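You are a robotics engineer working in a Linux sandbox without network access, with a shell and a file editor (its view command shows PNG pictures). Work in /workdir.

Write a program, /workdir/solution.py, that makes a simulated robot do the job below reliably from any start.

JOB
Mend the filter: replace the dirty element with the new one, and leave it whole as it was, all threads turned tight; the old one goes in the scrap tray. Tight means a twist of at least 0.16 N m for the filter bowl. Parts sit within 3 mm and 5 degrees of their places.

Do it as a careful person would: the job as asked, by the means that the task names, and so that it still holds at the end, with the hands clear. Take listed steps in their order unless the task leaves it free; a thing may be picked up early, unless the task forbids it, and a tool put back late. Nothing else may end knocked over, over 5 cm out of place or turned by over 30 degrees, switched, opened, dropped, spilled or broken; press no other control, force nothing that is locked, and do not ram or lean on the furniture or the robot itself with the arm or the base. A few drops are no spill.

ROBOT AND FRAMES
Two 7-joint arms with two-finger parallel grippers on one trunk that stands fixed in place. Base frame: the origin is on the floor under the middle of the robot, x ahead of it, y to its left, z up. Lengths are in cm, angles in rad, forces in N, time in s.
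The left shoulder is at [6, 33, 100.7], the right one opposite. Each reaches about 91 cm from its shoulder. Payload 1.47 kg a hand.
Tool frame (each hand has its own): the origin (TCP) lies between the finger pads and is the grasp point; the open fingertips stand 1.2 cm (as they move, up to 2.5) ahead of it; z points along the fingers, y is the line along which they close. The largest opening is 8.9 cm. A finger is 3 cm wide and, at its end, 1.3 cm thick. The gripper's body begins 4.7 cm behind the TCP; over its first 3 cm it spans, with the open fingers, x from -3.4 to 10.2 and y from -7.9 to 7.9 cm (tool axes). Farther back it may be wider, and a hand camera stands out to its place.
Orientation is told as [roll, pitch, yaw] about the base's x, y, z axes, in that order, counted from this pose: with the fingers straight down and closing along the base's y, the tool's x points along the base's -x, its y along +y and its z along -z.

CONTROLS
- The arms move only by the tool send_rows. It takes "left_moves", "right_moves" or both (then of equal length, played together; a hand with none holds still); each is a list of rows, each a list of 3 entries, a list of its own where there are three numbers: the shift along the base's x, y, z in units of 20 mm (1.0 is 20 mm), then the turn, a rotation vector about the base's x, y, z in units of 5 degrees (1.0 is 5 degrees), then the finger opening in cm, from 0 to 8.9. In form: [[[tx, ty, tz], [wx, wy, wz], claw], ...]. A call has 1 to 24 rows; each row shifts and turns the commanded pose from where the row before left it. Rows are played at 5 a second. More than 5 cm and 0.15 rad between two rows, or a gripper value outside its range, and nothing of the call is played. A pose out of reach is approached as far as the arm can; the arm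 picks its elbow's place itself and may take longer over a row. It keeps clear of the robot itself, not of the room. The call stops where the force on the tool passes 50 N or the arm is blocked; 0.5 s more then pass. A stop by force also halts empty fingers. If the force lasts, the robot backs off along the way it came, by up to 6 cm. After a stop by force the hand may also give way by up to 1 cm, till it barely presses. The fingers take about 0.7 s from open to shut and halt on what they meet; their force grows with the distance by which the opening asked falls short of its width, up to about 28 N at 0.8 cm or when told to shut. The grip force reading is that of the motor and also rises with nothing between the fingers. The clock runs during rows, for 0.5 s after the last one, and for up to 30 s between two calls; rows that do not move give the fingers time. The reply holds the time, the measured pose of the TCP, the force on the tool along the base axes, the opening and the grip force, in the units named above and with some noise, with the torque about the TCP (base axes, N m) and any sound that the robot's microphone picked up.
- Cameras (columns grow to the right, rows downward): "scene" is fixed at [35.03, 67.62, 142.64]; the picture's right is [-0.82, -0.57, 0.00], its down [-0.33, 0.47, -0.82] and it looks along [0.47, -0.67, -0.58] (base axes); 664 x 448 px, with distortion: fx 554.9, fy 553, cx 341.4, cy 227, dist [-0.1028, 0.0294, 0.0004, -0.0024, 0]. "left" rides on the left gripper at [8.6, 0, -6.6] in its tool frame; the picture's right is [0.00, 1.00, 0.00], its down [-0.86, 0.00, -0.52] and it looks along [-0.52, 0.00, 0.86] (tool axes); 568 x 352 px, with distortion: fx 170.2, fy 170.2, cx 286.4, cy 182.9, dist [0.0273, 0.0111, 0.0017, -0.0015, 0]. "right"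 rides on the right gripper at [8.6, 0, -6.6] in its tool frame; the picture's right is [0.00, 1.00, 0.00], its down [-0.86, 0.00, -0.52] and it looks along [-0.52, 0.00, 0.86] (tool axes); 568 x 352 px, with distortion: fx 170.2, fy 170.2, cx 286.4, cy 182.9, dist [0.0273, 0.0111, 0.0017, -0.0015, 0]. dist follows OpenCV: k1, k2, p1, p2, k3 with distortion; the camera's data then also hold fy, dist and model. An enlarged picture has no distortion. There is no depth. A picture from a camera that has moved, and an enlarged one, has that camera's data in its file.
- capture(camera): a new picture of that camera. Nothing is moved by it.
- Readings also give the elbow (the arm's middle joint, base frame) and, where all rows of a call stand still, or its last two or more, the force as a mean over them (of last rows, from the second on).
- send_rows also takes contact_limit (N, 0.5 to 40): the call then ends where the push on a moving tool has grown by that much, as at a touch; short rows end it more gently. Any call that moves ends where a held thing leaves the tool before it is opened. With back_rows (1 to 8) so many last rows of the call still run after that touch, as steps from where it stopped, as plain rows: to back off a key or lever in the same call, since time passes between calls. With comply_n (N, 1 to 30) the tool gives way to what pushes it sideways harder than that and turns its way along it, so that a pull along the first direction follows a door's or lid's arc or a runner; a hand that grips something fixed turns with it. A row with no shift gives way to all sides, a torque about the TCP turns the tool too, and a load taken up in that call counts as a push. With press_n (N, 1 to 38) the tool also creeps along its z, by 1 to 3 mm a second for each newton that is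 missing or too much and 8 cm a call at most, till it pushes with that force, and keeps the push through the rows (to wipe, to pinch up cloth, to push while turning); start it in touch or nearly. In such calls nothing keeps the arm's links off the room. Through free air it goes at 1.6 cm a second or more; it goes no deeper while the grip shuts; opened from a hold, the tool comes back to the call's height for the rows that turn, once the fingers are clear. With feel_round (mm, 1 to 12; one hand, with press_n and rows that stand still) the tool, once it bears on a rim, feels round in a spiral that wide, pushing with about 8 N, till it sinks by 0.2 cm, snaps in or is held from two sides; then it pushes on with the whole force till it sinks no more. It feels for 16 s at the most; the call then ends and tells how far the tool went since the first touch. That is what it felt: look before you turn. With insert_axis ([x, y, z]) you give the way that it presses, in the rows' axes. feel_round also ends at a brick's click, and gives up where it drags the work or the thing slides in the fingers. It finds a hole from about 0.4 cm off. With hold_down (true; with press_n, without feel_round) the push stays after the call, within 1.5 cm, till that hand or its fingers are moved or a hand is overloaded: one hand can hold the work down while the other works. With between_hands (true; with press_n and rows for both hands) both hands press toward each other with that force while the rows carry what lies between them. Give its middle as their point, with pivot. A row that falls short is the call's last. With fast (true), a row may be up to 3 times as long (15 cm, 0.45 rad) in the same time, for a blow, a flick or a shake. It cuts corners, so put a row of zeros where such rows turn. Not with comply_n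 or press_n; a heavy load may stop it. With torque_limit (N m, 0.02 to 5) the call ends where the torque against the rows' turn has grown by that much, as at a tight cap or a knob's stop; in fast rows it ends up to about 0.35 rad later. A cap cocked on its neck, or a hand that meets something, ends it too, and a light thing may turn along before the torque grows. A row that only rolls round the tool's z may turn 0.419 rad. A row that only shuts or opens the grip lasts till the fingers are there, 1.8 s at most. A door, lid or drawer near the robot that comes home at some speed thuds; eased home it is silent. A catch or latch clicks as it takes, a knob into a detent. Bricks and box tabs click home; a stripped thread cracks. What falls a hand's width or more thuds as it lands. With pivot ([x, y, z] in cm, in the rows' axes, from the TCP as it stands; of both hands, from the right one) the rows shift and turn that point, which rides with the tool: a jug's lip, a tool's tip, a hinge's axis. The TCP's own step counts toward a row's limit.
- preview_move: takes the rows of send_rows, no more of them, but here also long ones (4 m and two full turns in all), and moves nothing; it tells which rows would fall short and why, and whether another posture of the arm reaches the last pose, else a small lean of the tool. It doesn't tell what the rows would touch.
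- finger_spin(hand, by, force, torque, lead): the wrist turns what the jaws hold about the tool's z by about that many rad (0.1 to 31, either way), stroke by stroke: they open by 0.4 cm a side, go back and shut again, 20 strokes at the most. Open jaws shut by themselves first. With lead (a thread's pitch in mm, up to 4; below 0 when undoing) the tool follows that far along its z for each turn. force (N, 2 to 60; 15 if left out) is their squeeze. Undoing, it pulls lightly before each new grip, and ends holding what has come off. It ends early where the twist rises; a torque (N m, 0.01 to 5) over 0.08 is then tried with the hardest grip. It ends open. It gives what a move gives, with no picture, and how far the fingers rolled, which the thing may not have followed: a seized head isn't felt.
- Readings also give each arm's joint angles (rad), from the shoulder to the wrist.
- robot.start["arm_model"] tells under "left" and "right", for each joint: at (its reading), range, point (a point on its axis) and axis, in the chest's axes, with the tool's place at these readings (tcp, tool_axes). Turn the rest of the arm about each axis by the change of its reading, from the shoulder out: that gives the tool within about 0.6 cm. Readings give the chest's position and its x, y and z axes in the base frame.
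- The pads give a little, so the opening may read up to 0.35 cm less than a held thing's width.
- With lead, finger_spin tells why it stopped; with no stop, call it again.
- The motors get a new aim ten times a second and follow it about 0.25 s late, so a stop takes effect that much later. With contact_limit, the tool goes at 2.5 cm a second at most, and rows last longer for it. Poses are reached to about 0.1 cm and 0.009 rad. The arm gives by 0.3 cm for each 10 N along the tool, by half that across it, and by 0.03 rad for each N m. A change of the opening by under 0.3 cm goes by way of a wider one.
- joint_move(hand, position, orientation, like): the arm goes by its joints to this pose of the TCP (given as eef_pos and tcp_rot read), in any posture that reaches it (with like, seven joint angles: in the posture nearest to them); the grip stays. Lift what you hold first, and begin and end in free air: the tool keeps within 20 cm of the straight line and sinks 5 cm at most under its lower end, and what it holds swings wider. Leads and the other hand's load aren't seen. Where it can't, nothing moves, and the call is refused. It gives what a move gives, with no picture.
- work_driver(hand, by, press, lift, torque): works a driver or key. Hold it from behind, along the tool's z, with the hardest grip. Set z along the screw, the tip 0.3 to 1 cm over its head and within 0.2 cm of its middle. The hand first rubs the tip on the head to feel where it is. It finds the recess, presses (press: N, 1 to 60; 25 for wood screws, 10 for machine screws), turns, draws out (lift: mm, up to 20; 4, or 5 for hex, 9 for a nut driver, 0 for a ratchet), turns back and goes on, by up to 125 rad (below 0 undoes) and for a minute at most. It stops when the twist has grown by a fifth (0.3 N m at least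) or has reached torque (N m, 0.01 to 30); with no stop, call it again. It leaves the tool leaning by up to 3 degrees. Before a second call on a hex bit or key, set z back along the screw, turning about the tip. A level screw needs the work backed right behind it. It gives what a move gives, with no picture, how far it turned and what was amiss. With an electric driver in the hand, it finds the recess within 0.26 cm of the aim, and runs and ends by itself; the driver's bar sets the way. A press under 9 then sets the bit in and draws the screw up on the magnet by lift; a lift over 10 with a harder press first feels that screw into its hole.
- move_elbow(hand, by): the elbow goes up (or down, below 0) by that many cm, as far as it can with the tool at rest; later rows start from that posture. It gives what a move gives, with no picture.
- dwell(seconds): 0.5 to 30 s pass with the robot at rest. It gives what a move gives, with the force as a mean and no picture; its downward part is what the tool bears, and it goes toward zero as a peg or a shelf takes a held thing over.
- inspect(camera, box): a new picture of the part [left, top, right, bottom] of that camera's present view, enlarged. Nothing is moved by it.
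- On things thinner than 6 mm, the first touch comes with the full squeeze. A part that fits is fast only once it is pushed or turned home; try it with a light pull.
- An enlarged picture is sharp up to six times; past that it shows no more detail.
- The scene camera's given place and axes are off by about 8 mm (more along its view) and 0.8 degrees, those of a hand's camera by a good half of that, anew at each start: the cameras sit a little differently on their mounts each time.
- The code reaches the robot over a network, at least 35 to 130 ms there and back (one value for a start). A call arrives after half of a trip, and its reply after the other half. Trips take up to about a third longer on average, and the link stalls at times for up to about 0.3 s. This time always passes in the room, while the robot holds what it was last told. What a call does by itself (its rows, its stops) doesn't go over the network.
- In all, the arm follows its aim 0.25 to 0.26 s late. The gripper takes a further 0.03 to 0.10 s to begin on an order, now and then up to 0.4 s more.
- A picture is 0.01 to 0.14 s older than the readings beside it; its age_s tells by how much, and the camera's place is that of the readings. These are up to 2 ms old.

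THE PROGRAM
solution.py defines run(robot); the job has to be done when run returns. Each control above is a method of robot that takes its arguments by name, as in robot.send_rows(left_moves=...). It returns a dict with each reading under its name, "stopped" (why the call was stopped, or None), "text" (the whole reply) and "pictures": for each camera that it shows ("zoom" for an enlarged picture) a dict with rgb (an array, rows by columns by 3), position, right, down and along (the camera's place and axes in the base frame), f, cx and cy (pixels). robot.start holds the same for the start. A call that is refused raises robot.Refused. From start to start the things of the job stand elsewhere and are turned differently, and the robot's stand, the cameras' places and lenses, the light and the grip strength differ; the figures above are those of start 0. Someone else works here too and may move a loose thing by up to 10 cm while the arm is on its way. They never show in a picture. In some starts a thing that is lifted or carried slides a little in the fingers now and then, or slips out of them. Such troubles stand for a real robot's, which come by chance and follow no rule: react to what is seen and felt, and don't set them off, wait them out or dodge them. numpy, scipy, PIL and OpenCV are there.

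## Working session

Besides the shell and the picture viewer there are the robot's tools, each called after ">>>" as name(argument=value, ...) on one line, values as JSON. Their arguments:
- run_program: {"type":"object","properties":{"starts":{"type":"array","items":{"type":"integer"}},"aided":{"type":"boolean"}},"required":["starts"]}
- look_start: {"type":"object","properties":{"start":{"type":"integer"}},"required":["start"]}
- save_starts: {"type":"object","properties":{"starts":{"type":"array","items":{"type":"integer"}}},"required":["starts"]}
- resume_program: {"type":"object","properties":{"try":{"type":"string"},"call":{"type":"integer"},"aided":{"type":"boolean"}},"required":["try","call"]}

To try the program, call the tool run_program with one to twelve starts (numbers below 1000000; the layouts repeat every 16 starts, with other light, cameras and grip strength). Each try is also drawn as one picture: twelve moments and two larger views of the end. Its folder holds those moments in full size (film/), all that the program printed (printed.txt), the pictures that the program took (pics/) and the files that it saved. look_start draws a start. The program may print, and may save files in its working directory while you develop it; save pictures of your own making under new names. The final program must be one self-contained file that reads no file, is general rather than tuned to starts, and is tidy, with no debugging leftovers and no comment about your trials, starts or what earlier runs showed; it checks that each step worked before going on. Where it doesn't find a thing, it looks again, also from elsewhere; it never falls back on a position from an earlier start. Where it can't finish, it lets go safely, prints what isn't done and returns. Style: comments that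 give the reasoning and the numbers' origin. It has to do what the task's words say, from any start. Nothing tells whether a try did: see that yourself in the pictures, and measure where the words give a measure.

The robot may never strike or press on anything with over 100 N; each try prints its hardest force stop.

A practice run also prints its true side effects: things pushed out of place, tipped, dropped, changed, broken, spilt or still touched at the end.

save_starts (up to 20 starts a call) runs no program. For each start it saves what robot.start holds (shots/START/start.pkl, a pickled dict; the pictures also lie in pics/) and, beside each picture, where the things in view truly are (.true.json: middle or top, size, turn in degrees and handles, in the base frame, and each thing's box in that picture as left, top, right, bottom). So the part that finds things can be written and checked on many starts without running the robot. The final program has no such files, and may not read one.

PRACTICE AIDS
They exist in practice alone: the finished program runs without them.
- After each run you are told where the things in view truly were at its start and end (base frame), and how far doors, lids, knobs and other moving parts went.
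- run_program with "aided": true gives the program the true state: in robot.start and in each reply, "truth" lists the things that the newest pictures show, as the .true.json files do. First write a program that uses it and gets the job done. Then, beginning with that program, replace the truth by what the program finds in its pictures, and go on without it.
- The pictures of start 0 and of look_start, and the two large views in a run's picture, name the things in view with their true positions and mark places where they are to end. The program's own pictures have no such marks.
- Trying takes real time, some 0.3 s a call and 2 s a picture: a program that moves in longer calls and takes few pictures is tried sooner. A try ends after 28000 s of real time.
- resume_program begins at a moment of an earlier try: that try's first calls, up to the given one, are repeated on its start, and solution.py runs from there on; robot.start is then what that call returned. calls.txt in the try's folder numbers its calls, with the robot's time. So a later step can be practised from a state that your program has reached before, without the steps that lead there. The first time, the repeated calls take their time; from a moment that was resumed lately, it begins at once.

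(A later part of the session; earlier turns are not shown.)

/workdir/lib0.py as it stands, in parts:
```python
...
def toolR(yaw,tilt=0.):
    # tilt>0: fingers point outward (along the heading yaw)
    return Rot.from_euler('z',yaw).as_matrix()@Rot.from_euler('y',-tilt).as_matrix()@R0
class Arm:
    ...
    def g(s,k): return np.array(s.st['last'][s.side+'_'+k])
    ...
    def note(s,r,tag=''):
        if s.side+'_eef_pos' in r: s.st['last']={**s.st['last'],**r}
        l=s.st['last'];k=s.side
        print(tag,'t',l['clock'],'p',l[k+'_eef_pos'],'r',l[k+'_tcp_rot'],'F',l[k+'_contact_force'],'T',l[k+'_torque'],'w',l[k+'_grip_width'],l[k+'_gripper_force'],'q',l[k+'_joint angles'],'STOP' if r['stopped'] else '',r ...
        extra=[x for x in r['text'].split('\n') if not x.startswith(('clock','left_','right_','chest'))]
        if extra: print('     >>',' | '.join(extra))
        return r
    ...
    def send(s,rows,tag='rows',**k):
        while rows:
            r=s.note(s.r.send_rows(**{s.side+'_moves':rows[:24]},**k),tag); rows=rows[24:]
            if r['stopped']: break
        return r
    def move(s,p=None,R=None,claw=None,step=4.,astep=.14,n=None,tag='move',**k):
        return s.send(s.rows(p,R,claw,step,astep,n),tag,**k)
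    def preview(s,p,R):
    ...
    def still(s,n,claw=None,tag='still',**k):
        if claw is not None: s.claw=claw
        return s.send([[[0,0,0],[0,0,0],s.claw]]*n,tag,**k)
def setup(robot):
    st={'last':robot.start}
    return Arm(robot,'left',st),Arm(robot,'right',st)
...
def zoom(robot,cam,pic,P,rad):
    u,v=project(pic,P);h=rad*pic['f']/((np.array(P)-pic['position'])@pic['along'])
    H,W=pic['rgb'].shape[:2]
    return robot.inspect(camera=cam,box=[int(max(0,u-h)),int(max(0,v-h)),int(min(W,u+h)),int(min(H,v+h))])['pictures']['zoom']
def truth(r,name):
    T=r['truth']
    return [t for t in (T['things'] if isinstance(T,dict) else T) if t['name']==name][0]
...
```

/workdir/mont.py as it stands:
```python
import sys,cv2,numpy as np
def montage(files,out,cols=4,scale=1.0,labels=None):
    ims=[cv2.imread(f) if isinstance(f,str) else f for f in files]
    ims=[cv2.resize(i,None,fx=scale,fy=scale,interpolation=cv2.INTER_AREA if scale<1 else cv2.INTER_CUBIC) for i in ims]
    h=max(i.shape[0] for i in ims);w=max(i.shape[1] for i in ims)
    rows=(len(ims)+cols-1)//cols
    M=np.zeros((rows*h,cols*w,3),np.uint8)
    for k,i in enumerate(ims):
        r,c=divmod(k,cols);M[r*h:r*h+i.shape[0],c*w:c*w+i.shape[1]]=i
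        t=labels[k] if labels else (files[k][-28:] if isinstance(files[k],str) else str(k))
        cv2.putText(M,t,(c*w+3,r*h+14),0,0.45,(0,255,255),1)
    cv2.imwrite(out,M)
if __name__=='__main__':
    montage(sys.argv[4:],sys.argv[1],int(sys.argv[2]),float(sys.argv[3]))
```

```bash
cd /workdir; grep -v "joints allow" runs/004_start0/printed.txt | head -22; python3 mont.py v/a.png 2 1.3 $(ls runs/004_start0/pics/*.png | grep -v /000_)
```

```text
jm t 2.5 p [66.05, 6.01, 96.97] r [0.002, 0.005, 0.001] F [0.3, 0.7, 0.3] T [0.0, 0.02, -0.02] w 8.88 0.1 q [0.408, 0.724, 0.026, 0.998, -0.017, 1.426, -2.709]  
move t 3.4 p [68.49, 4.13, 92.02] r [0.0, -0.005, 0.004] F [-0.7, -1.0, 0.1] T [0.02, 0.02, 0.01] w 7.47 0.1 q [0.419, 0.887, 0.033, 0.864, -0.028, 1.386, -2.695]  
move t 4.8 p [68.48, 3.87, 85.21] r [0.002, -0.003, -0.005] F [-0.4, -0.4, 1.5] T [0.0, -0.02, 0.0] w 7.47 0.1 q [0.414, 0.918, 0.044, 1.002, -0.04, 1.22, -2.693]  
move t 5.6 p [68.49, 4.05, 84.89] r [-0.002, 0.005, 0.004] F [-0.4, -0.3, -0.3] T [-0.02, -0.04, -0.02] w 7.47 0.0 q [0.408, 0.925, 0.045, 0.998, -0.033, 1.222, -2.691]  
still t 6.8 p [68.48, 4.03, 84.89] r [-0.002, 0.005, 0.004] F [0.3, 0.3, 0.3] T [0.0, 0.03, -0.01] w 7.47 0.1 q [0.408, 0.925, 0.045, 0.998, -0.033, 1.222, -2.691]  
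still t 8.1 p [68.48, 4.03, 84.89] r [-0.002, 0.005, 0.004] F [-0.1, -0.6, -0.1] T [0.0, 0.01, 0.02] w 5.48 0.1 q [0.408, 0.925, 0.045, 0.998, -0.033, 1.222, -2.691]  
still t 9.7 p [68.48, 4.0, 84.92] r [-0.004, 0.005, 0.004] F [-0.6, -0.2, -0.3] T [0.02, 0.0, 0.01] w 5.27 27.5 q [0.408, 0.925, 0.045, 0.998, -0.033, 1.223, -2.691]  
still t 11.2 p [68.48, 4.0, 84.92] r [-0.004, 0.005, 0.004] F [0.1, -0.2, -0.2] T [0.0, -0.01, -0.02] w 5.27 27.8 q [0.408, 0.925, 0.045, 0.998, -0.033, 1.223, -2.691]  
      truth filter bowl [68.5, 4.0, 83.0] -90.0 0
rows t 12.7 p [68.48, 4.0, 84.92] r [-0.003, 0.005, 0.012] F [0.0, 0.2, 2.2] T [0.01, 0.0, -0.29] w 5.27 27.4 q [0.408, 0.925, 0.045, 0.998, -0.033, 1.223, -2.683]  
      truth filter bowl [68.5, 4.0, 83.0] -90.0 0
rows t 14.1 p [68.48, 4.0, 84.92] r [-0.003, 0.005, 0.029] F [2.5, -1.6, 2.4] T [0.04, 0.06, -0.29] w 5.27 27.1 q [0.41, 0.923, 0.042, 1.0, -0.031, 1.22, -2.665]  
      truth filter bowl [68.5, 4.0, 83.0] -89.0 0
rows t 15.4 p [68.48, 4.0, 84.92] r [-0.003, 0.003, 0.057] F [2.0, -1.5, 2.4] T [0.05, 0.07, -0.28] w 5.27 27.8 q [0.412, 0.923, 0.038, 1.002, -0.028, 1.22, -2.639]  
      truth filter bowl [68.5, 4.0, 83.0] -87.0 0
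rows t 16.8 p [68.48, 4.0, 84.92] r [-0.003, 0.003, 0.112] F [3.8, -1.0, 1.9] T [0.03, 0.06, -0.24] w 5.27 27.7 q [0.417, 0.922, 0.03, 1.004, -0.021, 1.218, -2.588]  
      truth filter bowl [68.5, 4.0, 83.0] -84.0 0
rows t 18.1 p [68.48, 4.0, 84.92] r [-0.003, 0.003, 0.161] F [3.5, -1.6, 1.6] T [0.06, 0.04, -0.23] w 5.27 28.0 q [0.421, 0.922, 0.023, 1.004, -0.014, 1.218, -2.543]  
      truth filter bowl [68.5, 4.0, 83.0] -81.0 0
rows t 19.6 p [68.48, 4.0, 84.93] r [-0.004, 0.004, 0.265] F [3.5, -2.6, 0.8] T [0.06, 0.02, -0.2] w 5.27 27.9 q [0.429, 0.92, 0.007, 1.005, -0.002, 1.216, -2.442]  
      truth filter bowl [68.5, 4.0, 83.0] -75.0 0
rows t 21.0 p [68.48, 4.0, 84.93] r [-0.003, 0.003, 0.365] F [-0.3, 0.0, 3.0] T [0.06, 0.02, -0.1] w 5.27 27.8 q [0.436, 0.922, -0.007, 1.004, 0.012, 1.216, -2.349]  
```

View /workdir/v/a.png

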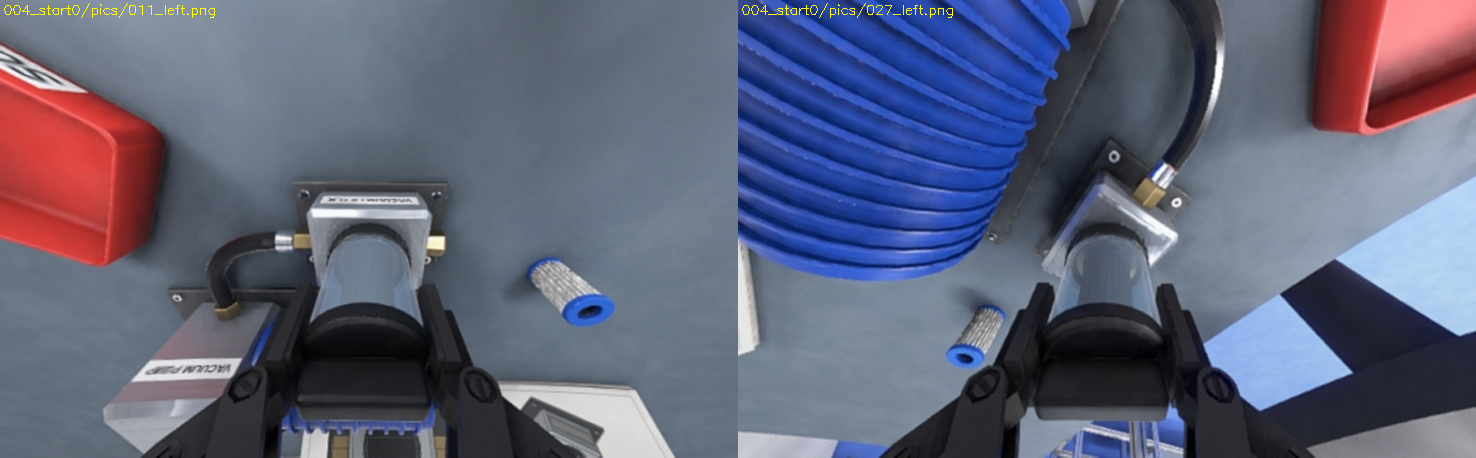

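```bash
cd /workdir; sed -i "s/if not x.startswith(('clock','left_','right_','chest'))/if not x.startswith(('clock','left_','right_','chest','left joints allow','right joints allow'))/" lib0.py; cat > e3.py <<'E'
def tb(r,n='filter bowl'):
    try:
        t=truth(r,n); print('      truth',n,t['centre'],t['yaw'],t['tilt'])
    except Exception as e: print('no truth',e)
def run(robot):
    L,Rr=setup(robot)
    L.claw=0
    def turn(a,lead=0.3):
        n=math.ceil(abs(a)/0.14)
        r=L.send([[[0,0,a/n/6.283*lead/2],[0,0,np.degrees(a/n)/5],L.claw]]*n+[[[0,0,0],[0,0,0],L.claw]]*3); tb(r)
    for i in range(3): turn(1.0)
    for k in range(2):
        L.still(3,claw=6.5)
        L.send([[[0,0,0],[0,0,-np.degrees(5.0/13)/5],6.5]]*13)
        L.still(4,claw=0)
        for i in range(5): turn(1.0)
    robot.capture(camera='left')
E
cat lib0.py e3.py > solution.py; tail -3 runs/004_start0/calls.txt
```

```text
20 26.6 s send_rows
21 28.0 s send_rows
22 28.1 s capture
```

>>> resume_program(try="004_start0", call=21, aided=true)

```text
start 0: the program ran to its end; ended at 79 s after 20 calls; force stops 0; side effects: filter bowl is still touched; picture: runs/005_start0/film.png
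truly, at the start (base frame, cm): element middle [72.9, 20.5, 76.5], turned 51.0 degrees; filter bowl middle [68.5, 4.0, 83.0], turned -90.0 degrees; dirty element middle [68.5, 4.0, 82.0], turned -90.0 degrees; filter scrap top [62.3, -18.3, 74.4], turned -122.0 degrees; scrap tray middle [62.3, -18.3, 75.7], turned -122.0 degrees
truly, at the end (base frame, cm): element middle [72.9, 20.5, 76.5], turned 51.0 degrees; filter bowl middle [68.5, 4.0, 83.5], turned 58.0 degrees; dirty element middle [68.5, 4.0, 82.0], turned -90.0 degrees; filter scrap top [62.3, -18.3, 74.4], turned -122.0 degrees; scrap tray middle [62.3, -18.3, 75.7], turned -122.0 degrees; leaflet middle [101.5, 17.1, 87.3], turned -88.0 degrees
r bowl [68.5, 4.0, 83.2] -97.0 0
rows t 48.7 p [68.49, 4.02, 85.15] r [-0.002, 0.005, 2.169] F [-0.2, -0.2, -4.1] T [-0.03, 0.01, 0.04] w 5.2 28.0 q [0.593, 0.929, -0.298, 1.016, 0.255, 1.222, -0.648]  
      truth filter bowl [68.5, 4.0, 83.2] -40.0 0
rows t 51.4 p [68.48, 4.01, 85.17] r [-0.002, 0.005, -3.112] F [-0.2, 0.2, -4.4] T [-0.02, -0.04, 0.0] w 5.2 28.0 q [0.665, 0.956, -0.44, 1.004, 0.37, 1.248, 0.309]  
      truth filter bowl [68.5, 4.0, 83.3] 18.0 0
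rows t 54.2 p [68.48, 3.99, 85.21] r [-0.002, 0.002, -2.115] F [2.0, -1.8, -8.2] T [-0.01, -0.02, -0.02] w 5.2 27.8 q [0.742, 1.005, -0.616, 0.979, 0.529, 1.297, 1.248]  
      truth filter bowl [68.5, 4.0, 83.3] 75.0 0
rows t 57.0 p [68.51, 3.99, 85.25] r [-0.004, 0.002, -1.115] F [0.0, 0.2, -6.8] T [-0.02, -0.03, 0.01] w 5.2 27.6 q [0.782, 1.042, -0.728, 0.963, 0.634, 1.332, 2.211]  
      truth filter bowl [68.5, 4.0, 83.3] 132.0 0
still t 60.4 p [68.51, 3.97, 85.13] r [-0.004, 0.002, -1.115] F [0.2, 0.0, -0.5] T [0.07, 0.01, 0.05] w 6.51 0.0 q [0.782, 1.042, -0.726, 0.965, 0.634, 1.328, 2.21]  
rows t 63.7 p [68.42, 3.98, 85.45] r [-0.004, 0.0, 0.166] F [0.1, 1.4, 0.3] T [0.0, 0.02, 0.01] w 6.51 0.0 q [0.384, 0.913, 0.094, 1.007, -0.075, 1.222, -2.508]  
still t 65.2 p [68.42, 3.99, 85.46] r [-0.004, 0.0, 0.167] F [-0.5, 0.8, 0.2] T [0.0, 0.01, 0.02] w 5.15 27.7 q [0.384, 0.913, 0.094, 1.007, -0.075, 1.223, -2.508]  
rows t 68.0 p [68.45, 3.94, 85.5] r [-0.003, 0.002, 1.171] F [3.5, -2.4, -0.8] T [0.07, 0.01, -0.03] w 5.15 27.6 q [0.487, 0.911, -0.098, 1.009, 0.084, 1.22, -1.571]  
      truth filter bowl [68.5, 4.0, 83.4] -170.0 0
rows t 70.8 p [68.54, 3.95, 85.54] r [-0.004, 0.002, 2.169] F [3.4, -2.6, -0.1] T [0.01, -0.02, -0.04] w 5.15 28.2 q [0.565, 0.925, -0.244, 1.0, 0.204, 1.232, -0.625]  
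      truth filter bowl [68.5, 4.0, 83.4] -113.0 0
rows t 73.6 p [68.57, 4.0, 85.57] r [-0.003, 0.001, -3.115] F [3.6, -2.0, -1.0] T [-0.04, -0.02, 0.01] w 5.15 27.8 q [0.654, 0.958, -0.426, 0.984, 0.358, 1.262, 0.311]  
      truth filter bowl [68.5, 4.0, 83.4] -56.0 0
rows t 76.3 p [68.52, 4.06, 85.6] r [-0.004, 0.002, -2.112] F [3.9, -2.1, -3.5] T [-0.05, -0.04, -0.06] w 5.15 27.8 q [0.712, 0.988, -0.557, 0.974, 0.473, 1.293, 1.271]  
      truth filter bowl [68.5, 4.0, 83.5] 2.0 0
rows t 79.1 p [68.47, 4.06, 85.63] r [-0.004, 0.002, -1.12] F [-1.4, -1.3, -4.5] T [0.0, -0.05, 0.03] w 5.15 27.8 q [0.778, 1.031, -0.719, 0.963, 0.621, 1.335, 2.208]  
      truth filter bowl [68.5, 4.0, 83.5] 58.0 0
```

```bash
cd /workdir; head -14 runs/005_start0/printed.txt; tail -3 runs/005_start0/calls.txt
```

```text
rows t 30.6 p [68.52, 4.0, 85.04] r [-0.002, 0.005, -3.11] F [0.4, 0.0, 2.6] T [0.03, 0.04, 0.04] w 5.22 28.2 q [0.675, 0.965, -0.464, 1.0, 0.394, 1.251, 0.3]  
      truth filter bowl [68.5, 4.0, 83.1] 91.0 0
rows t 33.4 p [68.5, 3.99, 85.06] r [-0.002, 0.005, -2.11] F [-0.6, 0.4, 3.1] T [-0.01, 0.05, -0.06] w 5.22 27.7 q [0.731, 1.002, -0.592, 0.979, 0.506, 1.288, 1.26]  
      truth filter bowl [68.5, 4.0, 83.2] 149.0 0
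rows t 36.1 p [68.5, 3.99, 85.09] r [-0.002, 0.003, -1.112] F [0.3, 0.4, -0.7] T [0.01, 0.01, 0.04] w 5.22 27.9 q [0.789, 1.049, -0.745, 0.962, 0.648, 1.335, 2.21]  
      truth filter bowl [68.5, 4.0, 83.2] -154.0 0
still t 37.5 p [68.5, 4.0, 85.09] r [-0.002, 0.003, -1.114] F [-0.5, -1.1, -0.1] T [0.0, -0.02, 0.0] w 6.52 0.1 q [0.789, 1.049, -0.745, 0.962, 0.648, 1.335, 2.21]  
rows t 40.8 p [68.57, 3.98, 85.1] r [-0.003, 0.003, 0.162] F [0.7, -0.1, 0.7] T [0.01, 0.02, 0.04] w 6.52 0.1 q [0.405, 0.923, 0.051, 0.997, -0.038, 1.222, -2.531]  
still t 42.4 p [68.53, 3.99, 85.07] r [-0.002, 0.003, 0.169] F [-2.8, 2.2, 1.3] T [-0.04, -0.05, 0.01] w 5.2 27.6 q [0.407, 0.925, 0.049, 0.995, -0.037, 1.225, -2.522]  
rows t 45.9 p [68.51, 4.02, 85.12] r [-0.004, 0.004, 1.169] F [0.6, -0.3, -3.0] T [-0.04, -0.04, -0.02] w 5.2 27.7 q [0.487, 0.916, -0.099, 1.011, 0.089, 1.215, -1.576]  
      truth filter bowl [68.5, 4.0, 83.2] -97.0 0
rows t 48.7 p [68.49, 4.02, 85.15] r [-0.002, 0.005, 2.169] F [-0.2, -0.2, -4.1] T [-0.03, 0.01, 0.04] w 5.2 28.0 q [0.593, 0.929, -0.298, 1.016, 0.255, 1.222, -0.648]  
      truth filter bowl [68.5, 4.0, 83.2] -40.0 0
rows t 51.4 p [68.48, 4.01, 85.17] r [-0.002, 0.005, -3.112] F [-0.2, 0.2, -4.4] T [-0.02, -0.04, 0.0] w 5.2 28.0 q [0.665, 0.956, -0.44, 1.004, 0.37, 1.248, 0.309]  
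39 76.3 s send_rows
40 79.1 s send_rows
41 79.2 s capture
```

```bash
cd /workdir; cat > e4.py <<'E'
def tb(r,n='filter bowl'):
    try:
        t=truth(r,n); print('      truth',n,t['centre'],t['yaw'],t['tilt'])
    except Exception as e: print('no truth',e)
def run(robot):
    L,Rr=setup(robot)
    L.claw=0
    def turn(a,lead=0.2):
        n=math.ceil(abs(a)/0.14)
        r=L.send([[[0,0,a/n/6.283*lead/2],[0,0,np.degrees(a/n)/5],L.claw]]*n+[[[0,0,0],[0,0,0],L.claw]]*3); tb(r)
    L.still(3,claw=6.5)
    L.send([[[0,0,0],[0,0,-np.degrees(3.0/8)/5],6.5]]*8)
    for k in range(4):
        r=L.note(robot.finger_spin(hand='left',by=-3.0,force=25,lead=-2),'spin'); tb(r)
        if L.g('gripper_force')>5: break
    L.claw=0
    for i in range(3):
        r=L.send([[[0,0,0.05],[0,0,0],0]]+[[[0,0,0],[0,0,0],0]]*3); tb(r)
    robot.capture(camera='left')
E
cat lib0.py e4.py > solution.py
```

```text
(no output)
```

>>> resume_program(try="005_start0", call=40, aided=true)

```text
start 0: the program ran to its end; ended at 170 s after 10 calls; force stops 0; side effects: filter bowl is still touched; picture: runs/006_start0/film.png
truly, at the start (base frame, cm): element middle [72.9, 20.5, 76.5], turned 51.0 degrees; filter bowl middle [68.5, 4.0, 83.0], turned -90.0 degrees; dirty element middle [68.5, 4.0, 82.0], turned -90.0 degrees; filter scrap top [62.3, -18.3, 74.4], turned -122.0 degrees; scrap tray middle [62.3, -18.3, 75.7], turned -122.0 degrees
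truly, at the end (base frame, cm): element middle [72.9, 20.5, 76.5], turned 51.0 degrees; filter bowl middle [68.5, 4.0, 83.9], turned 20.0 degrees; dirty element middle [68.5, 4.0, 82.0], turned -90.0 degrees; filter scrap top [62.3, -18.3, 74.4], turned -122.0 degrees; scrap tray middle [62.3, -18.3, 75.7], turned -122.0 degrees; leaflet middle [101.5, 17.1, 87.3], turned -88.0 degrees
still t 78.0 p [68.5, 4.04, 85.64] r [-0.004, 0.005, -1.121] F [-1.0, -0.2, 0.6] T [-0.02, 0.0, 0.02] w 6.5 0.0 q [0.777, 1.038, -0.724, 0.955, 0.625, 1.342, 2.21]  
rows t 80.2 p [68.5, 4.09, 85.86] r [-0.009, 0.002, 2.159] F [-0.2, 0.2, -0.4] T [0.01, 0.01, 0.01] w 6.5 0.0 q [0.564, 0.918, -0.241, 1.005, 0.195, 1.234, -0.632]  
spin t 91.1 p [68.54, 3.92, 85.9] r [-0.006, 0.002, -1.117] F [0.8, 0.4, -0.1] T [0.02, -0.04, 0.0] w 6.51 0.1 q [0.742, 1.014, -0.641, 0.949, 0.553, 1.328, 2.241]  
     >> fingers rolled: -3.002 | strokes: 2
      truth filter bowl [68.5, 4.0, 83.6] -129.0 0
spin t 133.4 p [68.51, 3.98, 86.1] r [-0.003, -0.012, -1.002] F [-0.1, -0.6, -0.1] T [0.0, 0.01, 0.02] w 6.56 0.1 q [0.707, 0.967, -0.539, 0.991, 0.468, 1.279, 2.379]  
     >> fingers rolled: -3.002 | strokes: 5
      truth filter bowl [68.5, 4.0, 83.6] 23.0 0
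spin t 152.9 p [68.55, 4.03, 86.14] r [0.002, 0.005, -2.855] F [1.1, -0.6, 0.5] T [0.02, 0.0, 0.03] w 6.43 0.1 q [0.546, 0.916, -0.213, 0.995, 0.176, 1.241, 0.646] STOP it turns too hard, or the strokes slip, at about 1.28 N m
     >> fingers rolled: -0.122 | strokes: 2 | stopped: it turns too hard, or the strokes slip, at about 1.28 N m
      truth filter bowl [68.5, 4.0, 83.6] 18.0 0
spin t 165.4 p [68.52, 4.02, 86.18] r [0.002, 0.005, -2.508] F [0.3, 0.3, -0.6] T [0.0, -0.04, 0.0] w 6.59 0.0 q [0.572, 0.922, -0.262, 0.993, 0.215, 1.246, 0.977] STOP it turns too hard, or the strokes slip, at about 1.32 N m
     >> fingers rolled: -0.244 | strokes: 2 | stopped: it turns too hard, or the strokes slip, at about 1.32 N m
      truth filter bowl [68.5, 4.0, 83.6] 20.0 0
rows t 166.8 p [68.51, 4.01, 86.22] r [0.002, 0.005, -2.508] F [-0.7, -0.5, -0.1] T [-0.02, 0.01, 0.0] w 5.22 27.7 q [0.572, 0.922, -0.262, 0.991, 0.215, 1.25, 0.977]  
      truth filter bowl [68.5, 4.0, 83.6] 20.0 0
rows t 168.2 p [68.55, 4.0, 86.4] r [0.002, 0.005, -2.508] F [-0.1, 0.4, -1.2] T [0.01, 0.02, 0.02] w 5.22 28.0 q [0.572, 0.922, -0.262, 0.986, 0.215, 1.253, 0.979]  
      truth filter bowl [68.5, 4.0, 83.8] 20.0 0
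rows t 169.6 p [68.52, 3.97, 86.45] r [0.002, 0.005, -2.508] F [-0.6, 0.1, -0.1] T [0.01, -0.02, -0.02] w 5.22 28.2 q [0.572, 0.922, -0.262, 0.984, 0.215, 1.255, 0.979]  
      truth filter bowl [68.5, 4.0, 83.9] 20.0 0
```

```bash
cd /workdir; cat > e5.py <<'E'
def tb(r,n='filter bowl'):
    try:
        t=truth(r,n); print('      truth',n,t['centre'],t['yaw'],t['tilt'])
    except Exception as e: print('no truth',e)
def run(robot):
    L,Rr=setup(robot)
    L.claw=0
    def turn(a,lead=0.2):
        n=math.ceil(abs(a)/0.14)
        r=L.send([[[0,0,a/n/6.283*lead/2],[0,0,np.degrees(a/n)/5],L.claw]]*n+[[[0,0,0],[0,0,0],L.claw]]*3); tb(r)
    L.still(3,claw=6.5)
    L.send([[[0,0,0],[0,0,-np.degrees(3.0/8)/5],6.5]]*8)
    L.still(4,claw=0)
    turn(2.5)
    L.still(3,claw=6.5)
    L.send([[[0,0,0],[0,0,-np.degrees(4.5/12)/5],6.5]]*12)
    L.still(4,claw=0)
    for i in range(12): turn(0.4)
    robot.capture(camera='left')
    robot.capture(camera='scene')
E
cat lib0.py e5.py > solution.py
```

```text
(no output)
```

>>> resume_program(try="005_start0", call=40, aided=true)

```text
start 0: the program ran to its end; ended at 115 s after 21 calls; force stops 0; side effects: filter bowl is still touched; picture: runs/007_start0/film.png
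truly, at the start (base frame, cm): element middle [72.9, 20.5, 76.5], turned 51.0 degrees; filter bowl middle [68.5, 4.0, 83.0], turned -90.0 degrees; dirty element middle [68.5, 4.0, 82.0], turned -90.0 degrees; filter scrap top [62.3, -18.3, 74.4], turned -122.0 degrees; scrap tray middle [62.3, -18.3, 75.7], turned -122.0 degrees
truly, at the end (base frame, cm): element middle [72.9, 20.5, 76.5], turned 51.0 degrees; filter bowl middle [68.5, 4.0, 83.6], turned 117.0 degrees; dirty element middle [68.5, 4.0, 82.0], turned -90.0 degrees; filter scrap top [62.3, -18.3, 74.4], turned -122.0 degrees; scrap tray middle [62.3, -18.3, 75.7], turned -122.0 degrees; leaflet middle [101.5, 17.1, 87.3], turned -88.0 degrees
.1 q [0.424, 0.911, 0.019, 0.995, -0.012, 1.234, -2.14]  
      truth filter bowl [68.5, 4.0, 83.6] -135.0 0
rows t 96.8 p [68.5, 3.99, 85.9] r [-0.003, 0.002, 0.962] F [1.3, -0.4, 0.4] T [-0.04, -0.01, -0.04] w 5.16 27.9 q [0.456, 0.909, -0.042, 0.998, 0.037, 1.232, -1.761]  
      truth filter bowl [68.5, 4.0, 83.6] -112.0 0
rows t 98.5 p [68.52, 3.99, 85.91] r [-0.004, 0.002, 1.36] F [0.2, -0.5, 2.6] T [0.02, -0.01, -0.02] w 5.16 27.8 q [0.489, 0.911, -0.101, 0.998, 0.086, 1.232, -1.384]  
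      truth filter bowl [68.5, 4.0, 83.6] -89.0 0
rows t 100.3 p [68.49, 4.02, 85.91] r [-0.002, 0.003, 1.765] F [0.3, -0.4, 0.4] T [0.0, -0.01, 0.0] w 5.16 27.5 q [0.543, 0.916, -0.204, 1.0, 0.173, 1.237, -1.016]  
      truth filter bowl [68.5, 4.0, 83.6] -66.0 0
rows t 102.1 p [68.55, 3.97, 85.91] r [-0.003, 0.002, 2.166] F [0.0, 0.7, 2.0] T [0.01, 0.07, -0.03] w 5.16 27.8 q [0.572, 0.927, -0.264, 0.99, 0.22, 1.246, -0.635]  
      truth filter bowl [68.5, 4.0, 83.6] -43.0 0
rows t 103.8 p [68.49, 4.04, 85.91] r [-0.002, 0.003, 2.566] F [-0.2, 1.3, 0.0] T [0.02, 0.0, 0.01] w 5.16 28.6 q [0.602, 0.93, -0.321, 0.997, 0.269, 1.248, -0.255]  
      truth filter bowl [68.5, 4.0, 83.6] -20.0 0
rows t 105.6 p [68.46, 4.01, 85.91] r [-0.002, 0.005, 2.962] F [1.0, 0.4, 2.8] T [0.03, 0.06, -0.02] w 5.16 27.7 q [0.632, 0.937, -0.377, 0.998, 0.314, 1.253, 0.122]  
      truth filter bowl [68.5, 4.0, 83.6] 3.0 0
rows t 107.4 p [68.49, 4.04, 85.91] r [-0.002, 0.003, -2.92] F [0.3, 0.5, 1.9] T [0.01, 0.02, -0.01] w 5.16 28.2 q [0.658, 0.951, -0.433, 0.988, 0.363, 1.267, 0.504]  
      truth filter bowl [68.5, 4.0, 83.6] 26.0 0
rows t 109.2 p [68.48, 4.03, 85.91] r [-0.002, 0.004, -2.517] F [-0.1, 0.0, 0.3] T [0.0, -0.02, 0.0] w 5.16 28.3 q [0.705, 0.974, -0.534, 0.979, 0.45, 1.288, 0.876]  
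      truth filter bowl [68.5, 4.0, 83.6] 49.0 0
rows t 111.0 p [68.5, 4.04, 85.92] r [0.0, 0.001, -2.119] F [1.0, 0.0, 3.1] T [0.02, 0.04, 0.03] w 5.16 27.8 q [0.724, 0.988, -0.583, 0.974, 0.496, 1.3, 1.255]  
      truth filter bowl [68.5, 4.0, 83.6] 72.0 0
rows t 112.7 p [68.45, 4.0, 85.92] r [-0.004, 0.003, -1.718] F [-1.0, -0.4, 2.4] T [-0.04, -0.02, -0.01] w 5.16 28.2 q [0.744, 1.005, -0.632, 0.962, 0.538, 1.319, 1.644]  
      truth filter bowl [68.5, 4.0, 83.6] 95.0 0
rows t 114.5 p [68.46, 3.98, 85.92] r [-0.004, 0.001, -1.321] F [0.7, -0.1, -0.2] T [0.01, -0.01, 0.02] w 5.16 28.0 q [0.759, 1.019, -0.675, 0.956, 0.579, 1.332, 2.025]  
      truth filter bowl [68.5, 4.0, 83.6] 117.0 0
```

```bash
cd /workdir; cut -c1-135 runs/007_start0/printed.txt | head -20
```

```text
still t 78.0 p [68.5, 4.04, 85.64] r [-0.004, 0.005, -1.121] F [-1.0, -0.2, 0.6] T [-0.02, 0.0, 0.02] w 6.5 0.0 q [0.777, 1.038, -0.724
rows t 80.2 p [68.5, 4.09, 85.86] r [-0.009, 0.002, 2.159] F [-0.2, 0.2, -0.4] T [0.01, 0.01, 0.01] w 6.5 0.0 q [0.564, 0.918, -0.241, 
still t 81.9 p [68.45, 4.06, 85.81] r [-0.009, 0.0, 2.162] F [0.7, 0.4, -0.1] T [0.01, -0.04, 0.0] w 5.23 28.0 q [0.565, 0.916, -0.241,
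rows t 86.7 p [68.48, 3.93, 85.93] r [-0.007, 0.0, -1.62] F [3.0, -3.1, 0.7] T [0.01, 0.08, -0.01] w 5.23 27.9 q [0.75, 1.019, -0.661, 
      truth filter bowl [68.5, 4.0, 83.6] -158.0 0
still t 88.5 p [68.49, 3.93, 85.93] r [-0.007, 0.0, -1.616] F [0.0, 0.5, 0.1] T [0.02, 0.0, 0.04] w 6.52 0.1 q [0.749, 1.021, -0.661, 0
rows t 91.5 p [68.51, 4.0, 85.88] r [-0.004, 0.002, 0.162] F [0.0, 0.0, -0.4] T [0.01, 0.0, 0.01] w 6.52 0.1 q [0.391, 0.915, 0.079, 0.
still t 93.2 p [68.5, 4.0, 85.87] r [-0.004, 0.002, 0.164] F [0.0, 0.1, 0.1] T [0.0, -0.03, 0.0] w 5.16 27.7 q [0.393, 0.915, 0.079, 0.
rows t 95.0 p [68.5, 4.0, 85.89] r [-0.004, 0.002, 0.564] F [0.0, 0.6, 2.6] T [0.02, 0.04, 0.02] w 5.16 28.1 q [0.424, 0.911, 0.019, 0.
      truth filter bowl [68.5, 4.0, 83.6] -135.0 0
rows t 96.8 p [68.5, 3.99, 85.9] r [-0.003, 0.002, 0.962] F [1.3, -0.4, 0.4] T [-0.04, -0.01, -0.04] w 5.16 27.9 q [0.456, 0.909, -0.04
      truth filter bowl [68.5, 4.0, 83.6] -112.0 0
rows t 98.5 p [68.52, 3.99, 85.91] r [-0.004, 0.002, 1.36] F [0.2, -0.5, 2.6] T [0.02, -0.01, -0.02] w 5.16 27.8 q [0.489, 0.911, -0.10
      truth filter bowl [68.5, 4.0, 83.6] -89.0 0
rows t 100.3 p [68.49, 4.02, 85.91] r [-0.002, 0.003, 1.765] F [0.3, -0.4, 0.4] T [0.0, -0.01, 0.0] w 5.16 27.5 q [0.543, 0.916, -0.204
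      truth filter bowl [68.5, 4.0, 83.6] -66.0 0
rows t 102.1 p [68.55, 3.97, 85.91] r [-0.003, 0.002, 2.166] F [0.0, 0.7, 2.0] T [0.01, 0.07, -0.03] w 5.16 27.8 q [0.572, 0.927, -0.26
      truth filter bowl [68.5, 4.0, 83.6] -43.0 0
rows t 103.8 p [68.49, 4.04, 85.91] r [-0.002, 0.003, 2.566] F [-0.2, 1.3, 0.0] T [0.02, 0.0, 0.01] w 5.16 28.6 q [0.602, 0.93, -0.321,
      truth filter bowl [68.5, 4.0, 83.6] -20.0 0
```

```bash
cd /workdir; tail -3 runs/007_start0/calls.txt; cat > e6.py <<'E'
def tb(r,n='filter bowl'):
    try:
        t=truth(r,n); print('      truth',n,t['centre'],t['yaw'],t['tilt'])
    except Exception as e: print('no truth',e)
def look(robot,P,rad,cam='left'):
    r=robot.capture(camera=cam); zoom(robot,cam,r['pictures'][cam],P,rad); return r
def run(robot):
    L,Rr=setup(robot)
    L.claw=0
    L.send([[[0,0,0],[0,0,-np.degrees(4.96/14)/5],0]]*14)
    r=L.move(L.p+[0,0,1],step=.5);tb(r)
    r=L.move(L.p+[0,0,6],step=1.5);tb(r)
    look(robot,[68.5,4,83],6)
    r=L.move([58,8,93],toolR(0));tb(r)
    r=L.move([58,8,81.5]);tb(r)
    r=L.move([58,8,79.5],contact_limit=3,step=0.5);tb(r)
    L.still(3)
    r=L.still(3,claw=7);tb(r)
    L.move([58,8,92])
    look(robot,[58,8,78],6)
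    L.move([68.5,4,90],toolR(0))
    look(robot,[68.5,4,82],4)
    L.move([68.5,4,84],toolR(0),claw=5,step=2)
    r=L.still(4,claw=0);tb(r,'dirty element')
    look(robot,[68.5,4,82],4)
    for i in range(8):
        r=L.send([[[0,0,0.1],[0,0,0],0]]+[[[0,0,0],[0,0,0],0]]*3); tb(r,'dirty element')
    r=L.move(L.p+[0,0,3],step=1.5);tb(r,'dirty element')
    look(robot,[68.5,4,82],4)
    look(robot,[68.5,4,82],6,'scene')
E
cat lib0.py e6.py > solution.py
```

```text
59 114.5 s send_rows
60 114.6 s capture
61 114.7 s capture
```

>>> resume_program(try="007_start0", call=59, aided=true)

```text
start 0: the program ran to its end; ended at 145 s after 33 calls; force stops 3, the hardest at 50 N; side effects: filter bowl is still touched; picture: runs/008_start0/film.png
truly, at the start (base frame, cm): element middle [72.9, 20.5, 76.5], turned 51.0 degrees; filter bowl middle [68.5, 4.0, 83.0], turned -90.0 degrees; dirty element middle [68.5, 4.0, 82.0], turned -90.0 degrees; filter scrap top [62.3, -18.3, 74.4], turned -122.0 degrees; scrap tray middle [62.3, -18.3, 75.7], turned -122.0 degrees
truly, at the end (base frame, cm): element middle [72.9, 20.5, 76.5], turned 51.0 degrees; filter bowl middle [68.5, 4.0, 83.5], turned 167.0 degrees; dirty element middle [68.5, 4.0, 82.0], turned -90.0 degrees; filter scrap top [62.3, -18.3, 74.4], turned -122.0 degrees; scrap tray middle [62.3, -18.3, 75.7], turned -122.0 degrees; leaflet middle [101.5, 17.1, 87.3], turned -88.0 degrees
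5, -0.04, 0.03] w 5.2 25.3 q [0.344, 0.904, 0.178, 0.998, -0.171, 1.232, -2.623]  
     >> stops so far: 4, the hardest at 50 N
      truth dirty element [68.5, 4.0, 82.0] -90.0 0
rows t 134.8 p [68.81, 3.99, 86.72] r [0.01, -0.026, 0.007] F [2.7, -6.7, -6.4] T [-0.18, -0.11, 0.0] w 5.2 25.4 q [0.344, 0.902, 0.18, 1.0, -0.173, 1.23, -2.623]  
     >> stops so far: 4, the hardest at 50 N
      truth dirty element [68.5, 4.0, 82.0] -90.0 0
rows t 136.1 p [68.82, 3.99, 86.72] r [0.01, -0.026, 0.009] F [3.7, -6.9, -9.1] T [-0.24, -0.18, 0.02] w 5.2 25.5 q [0.344, 0.904, 0.18, 0.998, -0.171, 1.232, -2.623]  
     >> stops so far: 4, the hardest at 50 N
      truth dirty element [68.5, 4.0, 82.0] -90.0 0
rows t 137.5 p [68.82, 3.99, 86.72] r [0.01, -0.026, 0.009] F [3.3, -7.8, -10.6] T [-0.24, -0.21, 0.03] w 5.2 25.7 q [0.344, 0.904, 0.18, 0.998, -0.171, 1.234, -2.623]  
     >> stops so far: 4, the hardest at 50 N
      truth dirty element [68.5, 4.0, 82.0] -90.0 0
rows t 138.9 p [68.82, 3.99, 86.72] r [0.01, -0.024, 0.007] F [4.9, -7.6, -12.6] T [-0.24, -0.21, 0.07] w 5.2 25.1 q [0.344, 0.904, 0.18, 0.997, -0.171, 1.234, -2.623]  
     >> stops so far: 4, the hardest at 50 N
      truth dirty element [68.5, 4.0, 82.0] -90.0 0
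rows t 140.2 p [68.82, 3.99, 86.72] r [0.01, -0.022, 0.009] F [5.6, -9.1, -15.4] T [-0.33, -0.24, 0.05] w 5.2 25.3 q [0.344, 0.906, 0.18, 0.995, -0.171, 1.237, -2.625]  
     >> stops so far: 4, the hardest at 50 N
      truth dirty element [68.5, 4.0, 82.0] -90.0 0
rows t 141.6 p [68.82, 3.99, 86.72] r [0.01, -0.022, 0.009] F [7.7, -9.5, -18.7] T [-0.31, -0.26, 0.03] w 5.2 25.4 q [0.344, 0.908, 0.18, 0.991, -0.171, 1.239, -2.625]  
     >> stops so far: 4, the hardest at 50 N
      truth dirty element [68.5, 4.0, 82.0] -90.0 0
rows t 143.0 p [68.82, 3.99, 86.72] r [0.01, -0.021, 0.009] F [8.8, -9.7, -19.1] T [-0.27, -0.22, 0.04] w 5.2 25.7 q [0.344, 0.909, 0.182, 0.988, -0.171, 1.243, -2.625]  
     >> stops so far: 4, the hardest at 50 N
      truth dirty element [68.5, 4.0, 82.0] -90.0 0
move t 144.4 p [68.81, 4.0, 86.77] r [0.025, 0.003, 0.009] F [4.3, -2.1, 0.8] T [0.06, -0.13, 0.0] w 5.2 25.5 q [0.351, 0.955, 0.183, 0.901, -0.176, 1.312, -2.627] STOP stopped in row 2 (left hand): the arm was blocked; the commanded pose is now the measured one
     >> stops so far: 5, the hardest at 50 N | stopped in row 2 (left hand): the arm was blocked; the commanded pose is now the measured one
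      truth dirty element [68.5, 4.0, 82.0] -90.0 0
```

```bash
cd /workdir; sed 's/ q \[[^]]*\]//' runs/008_start0/printed.txt | head -28;  python3 mont.py v/a.png 3 1 $(ls runs/008_start0/pics/*zoom.png | tail -6)
```

```text
rows t 116.8 p [68.47, 4.0, 85.79] r [-0.002, 0.002, 0.003] F [2.4, -0.1, 0.5] T [-0.01, 0.03, 0.1] w 5.18 28.1  
move t 117.8 p [68.46, 4.0, 85.79] r [-0.002, 0.005, 0.004] F [9.3, -3.8, -12.8] T [-0.15, -0.11, 0.05] w 5.18 27.7  
      truth filter bowl [68.5, 4.0, 83.5] -167.0 0
move t 119.7 p [68.28, 3.99, 85.95] r [0.016, 0.072, -0.004] F [4.6, -2.3, -0.3] T [0.05, 0.03, 0.02] w 5.17 27.0 STOP stopped in row 4 (left hand): the arm was blocked; the commanded pose is now the measured one
     >> stops so far: 1 | stopped in row 4 (left hand): the arm was blocked; the commanded pose is now the measured one
      truth filter bowl [68.5, 4.0, 83.5] -169.0 0
move t 120.8 p [67.78, 4.0, 86.08] r [0.011, 0.058, -0.008] F [4.9, -1.2, -4.0] T [0.07, 0.0, 0.0] w 5.17 27.9 STOP stopped in row 2 (left hand): the force on the tool passed its limit at 50 N (the readings are from after the stop); the commanded pose is now the measured one
     >> stops so far: 2, the hardest at 50 N | stopped in row 2 (left hand): the force on the tool passed its limit at 50 N (the readings are from after the stop); the commanded pose is now the measured one
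      truth filter bowl [68.5, 4.0, 83.5] -170.0 0
move t 121.7 p [67.15, 4.04, 86.1] r [0.002, 0.038, -0.023] F [-1.5, 0.3, -2.5] T [-0.03, 0.0, -0.04] w 5.24 27.7 STOP stopped in row 2 (left hand): the force on the tool passed its limit at 50 N (the readings are from after the stop); the commanded pose is now the measured one
     >> stops so far: 3, the hardest at 50 N | stopped in row 2 (left hand): the force on the tool passed its limit at 50 N (the readings are from after the stop); the commanded pose is now the measured one
      truth filter bowl [68.5, 4.0, 83.5] -178.0 0
move t 122.7 p [67.14, 4.04, 86.1] r [0.002, 0.037, -0.017] F [-1.5, -0.1, -1.1] T [-0.02, 0.02, -0.05] w 5.24 28.3 STOP stopped in row 2 (left hand): the force on the tool changed by as much as was asked; the commanded pose now lies on the row's line, as far along as the tool got
     >> stops so far: 3, the hardest at 50 N | stopped in row 2 (left hand): the force on the tool changed by as much as was asked; the commanded pose now lies on the row's line, as far along as the tool got
      truth filter bowl [68.5, 4.0, 83.5] -178.0 0
still t 123.9 p [67.14, 4.04, 86.1] r [0.002, 0.037, -0.017] F [2.4, -2.4, -2.9] T [0.01, -0.01, 0.0] w 5.24 27.5  
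     >> stops so far: 3, the hardest at 50 N
still t 125.7 p [67.14, 4.03, 86.1] r [0.002, 0.037, -0.017] F [-0.4, 0.7, 0.1] T [-0.03, -0.02, 0.02] w 7.01 0.1  
     >> stops so far: 3, the hardest at 50 N
      truth filter bowl [68.5, 4.0, 83.5] -178.0 0
move t 127.0 p [58.24, 8.09, 91.98] r [0.0, 0.035, -0.016] F [-0.5, 0.1, 0.8] T [0.01, 0.0, 0.02] w 7.01 0.1  
     >> stops so far: 3, the hardest at 50 N
move t 128.3 p [68.46, 3.89, 90.4] r [-0.004, 0.0, 0.0] F [0.1, -0.8, 1.4] T [0.03, 0.0, 0.0] w 7.01 0.7  
     >> stops so far: 3, the hardest at 50 N
move t 130.3 p [68.82, 4.0, 86.69] r [0.016, -0.026, 0.005] F [0.8, -5.6, -0.3] T [0.12, 0.02, 0.0] w 5.14 5.0 STOP stopped in row 4 (left hand): the force on the tool passed its limit at 50 N (the readings are from after the stop); the commanded pose is now the measured one
     >> stops so far: 4, the hardest at 50 N | stopped in row 4 (left hand): the force on the tool passed its limit at 50 N (the readings are from after the stop); the commanded pose is now the measured one
still t 131.9 p [68.82, 3.99, 86.71] r [0.01, -0.026, 0.007] F [-1.1, -4.9, 0.0] T [-0.09, 0.02, 0.01] w 5.2 25.6  
     >> stops so far: 4, the hardest at 50 N
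```

View /workdir/v/a.png

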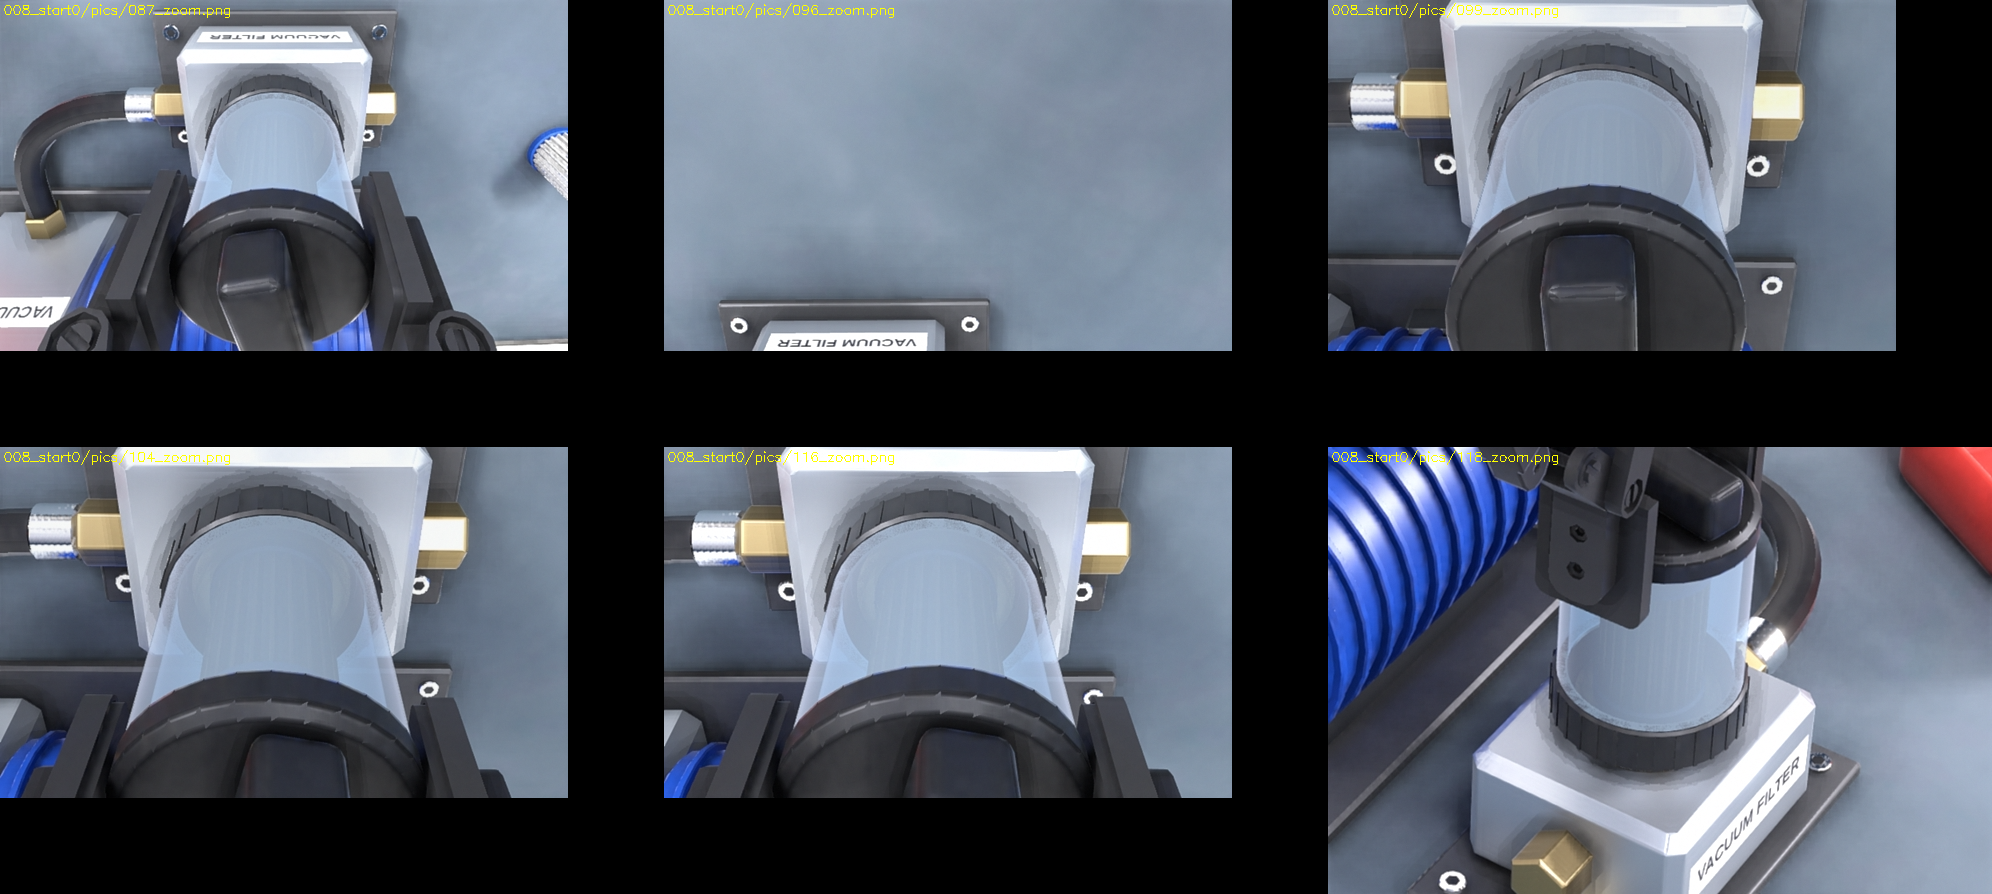

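```bash
cd /workdir; python3 - <<'E'
s=open('lib0.py').read()
s=s.replace("            if r['stopped']: break\n","            if r['stopped']:\n                if not k: raise RuntimeError('stopped')\n                break\n")
s=s.replace(",'q',l[k+'_joint angles']",",'q1,7',l[k+'_joint angles'][0],l[k+'_joint angles'][6]")
s=s.replace("'right joints allow'","'right joints allow','stops so far','stopped in'")
s+='''
def tb(r,n='filter bowl'):
    try:
        t=truth(r,n); print('      truth',n,t['centre'],t['yaw'],t['tilt'])
    except Exception as e: print('no truth',e)
def look(robot,P,rad,cam='left'):
    r=robot.capture(camera=cam); zoom(robot,cam,r['pictures'][cam],P,rad); return r
'''
open('lib0.py','w').write(s)
s=open('e6.py').read()
s=s[s.index('def run'):]
a="    L.send([[[0,0,0],[0,0,-np.degrees(4.96/14)/5],0]]*14)\n"
s=s.replace(a,"").replace("    look(robot,[68.5,4,83],6)\n",a+"    look(robot,[68.5,4,83],6)\n")
open('e6.py','w').write(s)
E
cat lib0.py e6.py > solution.py
```

```text
(no output)
```

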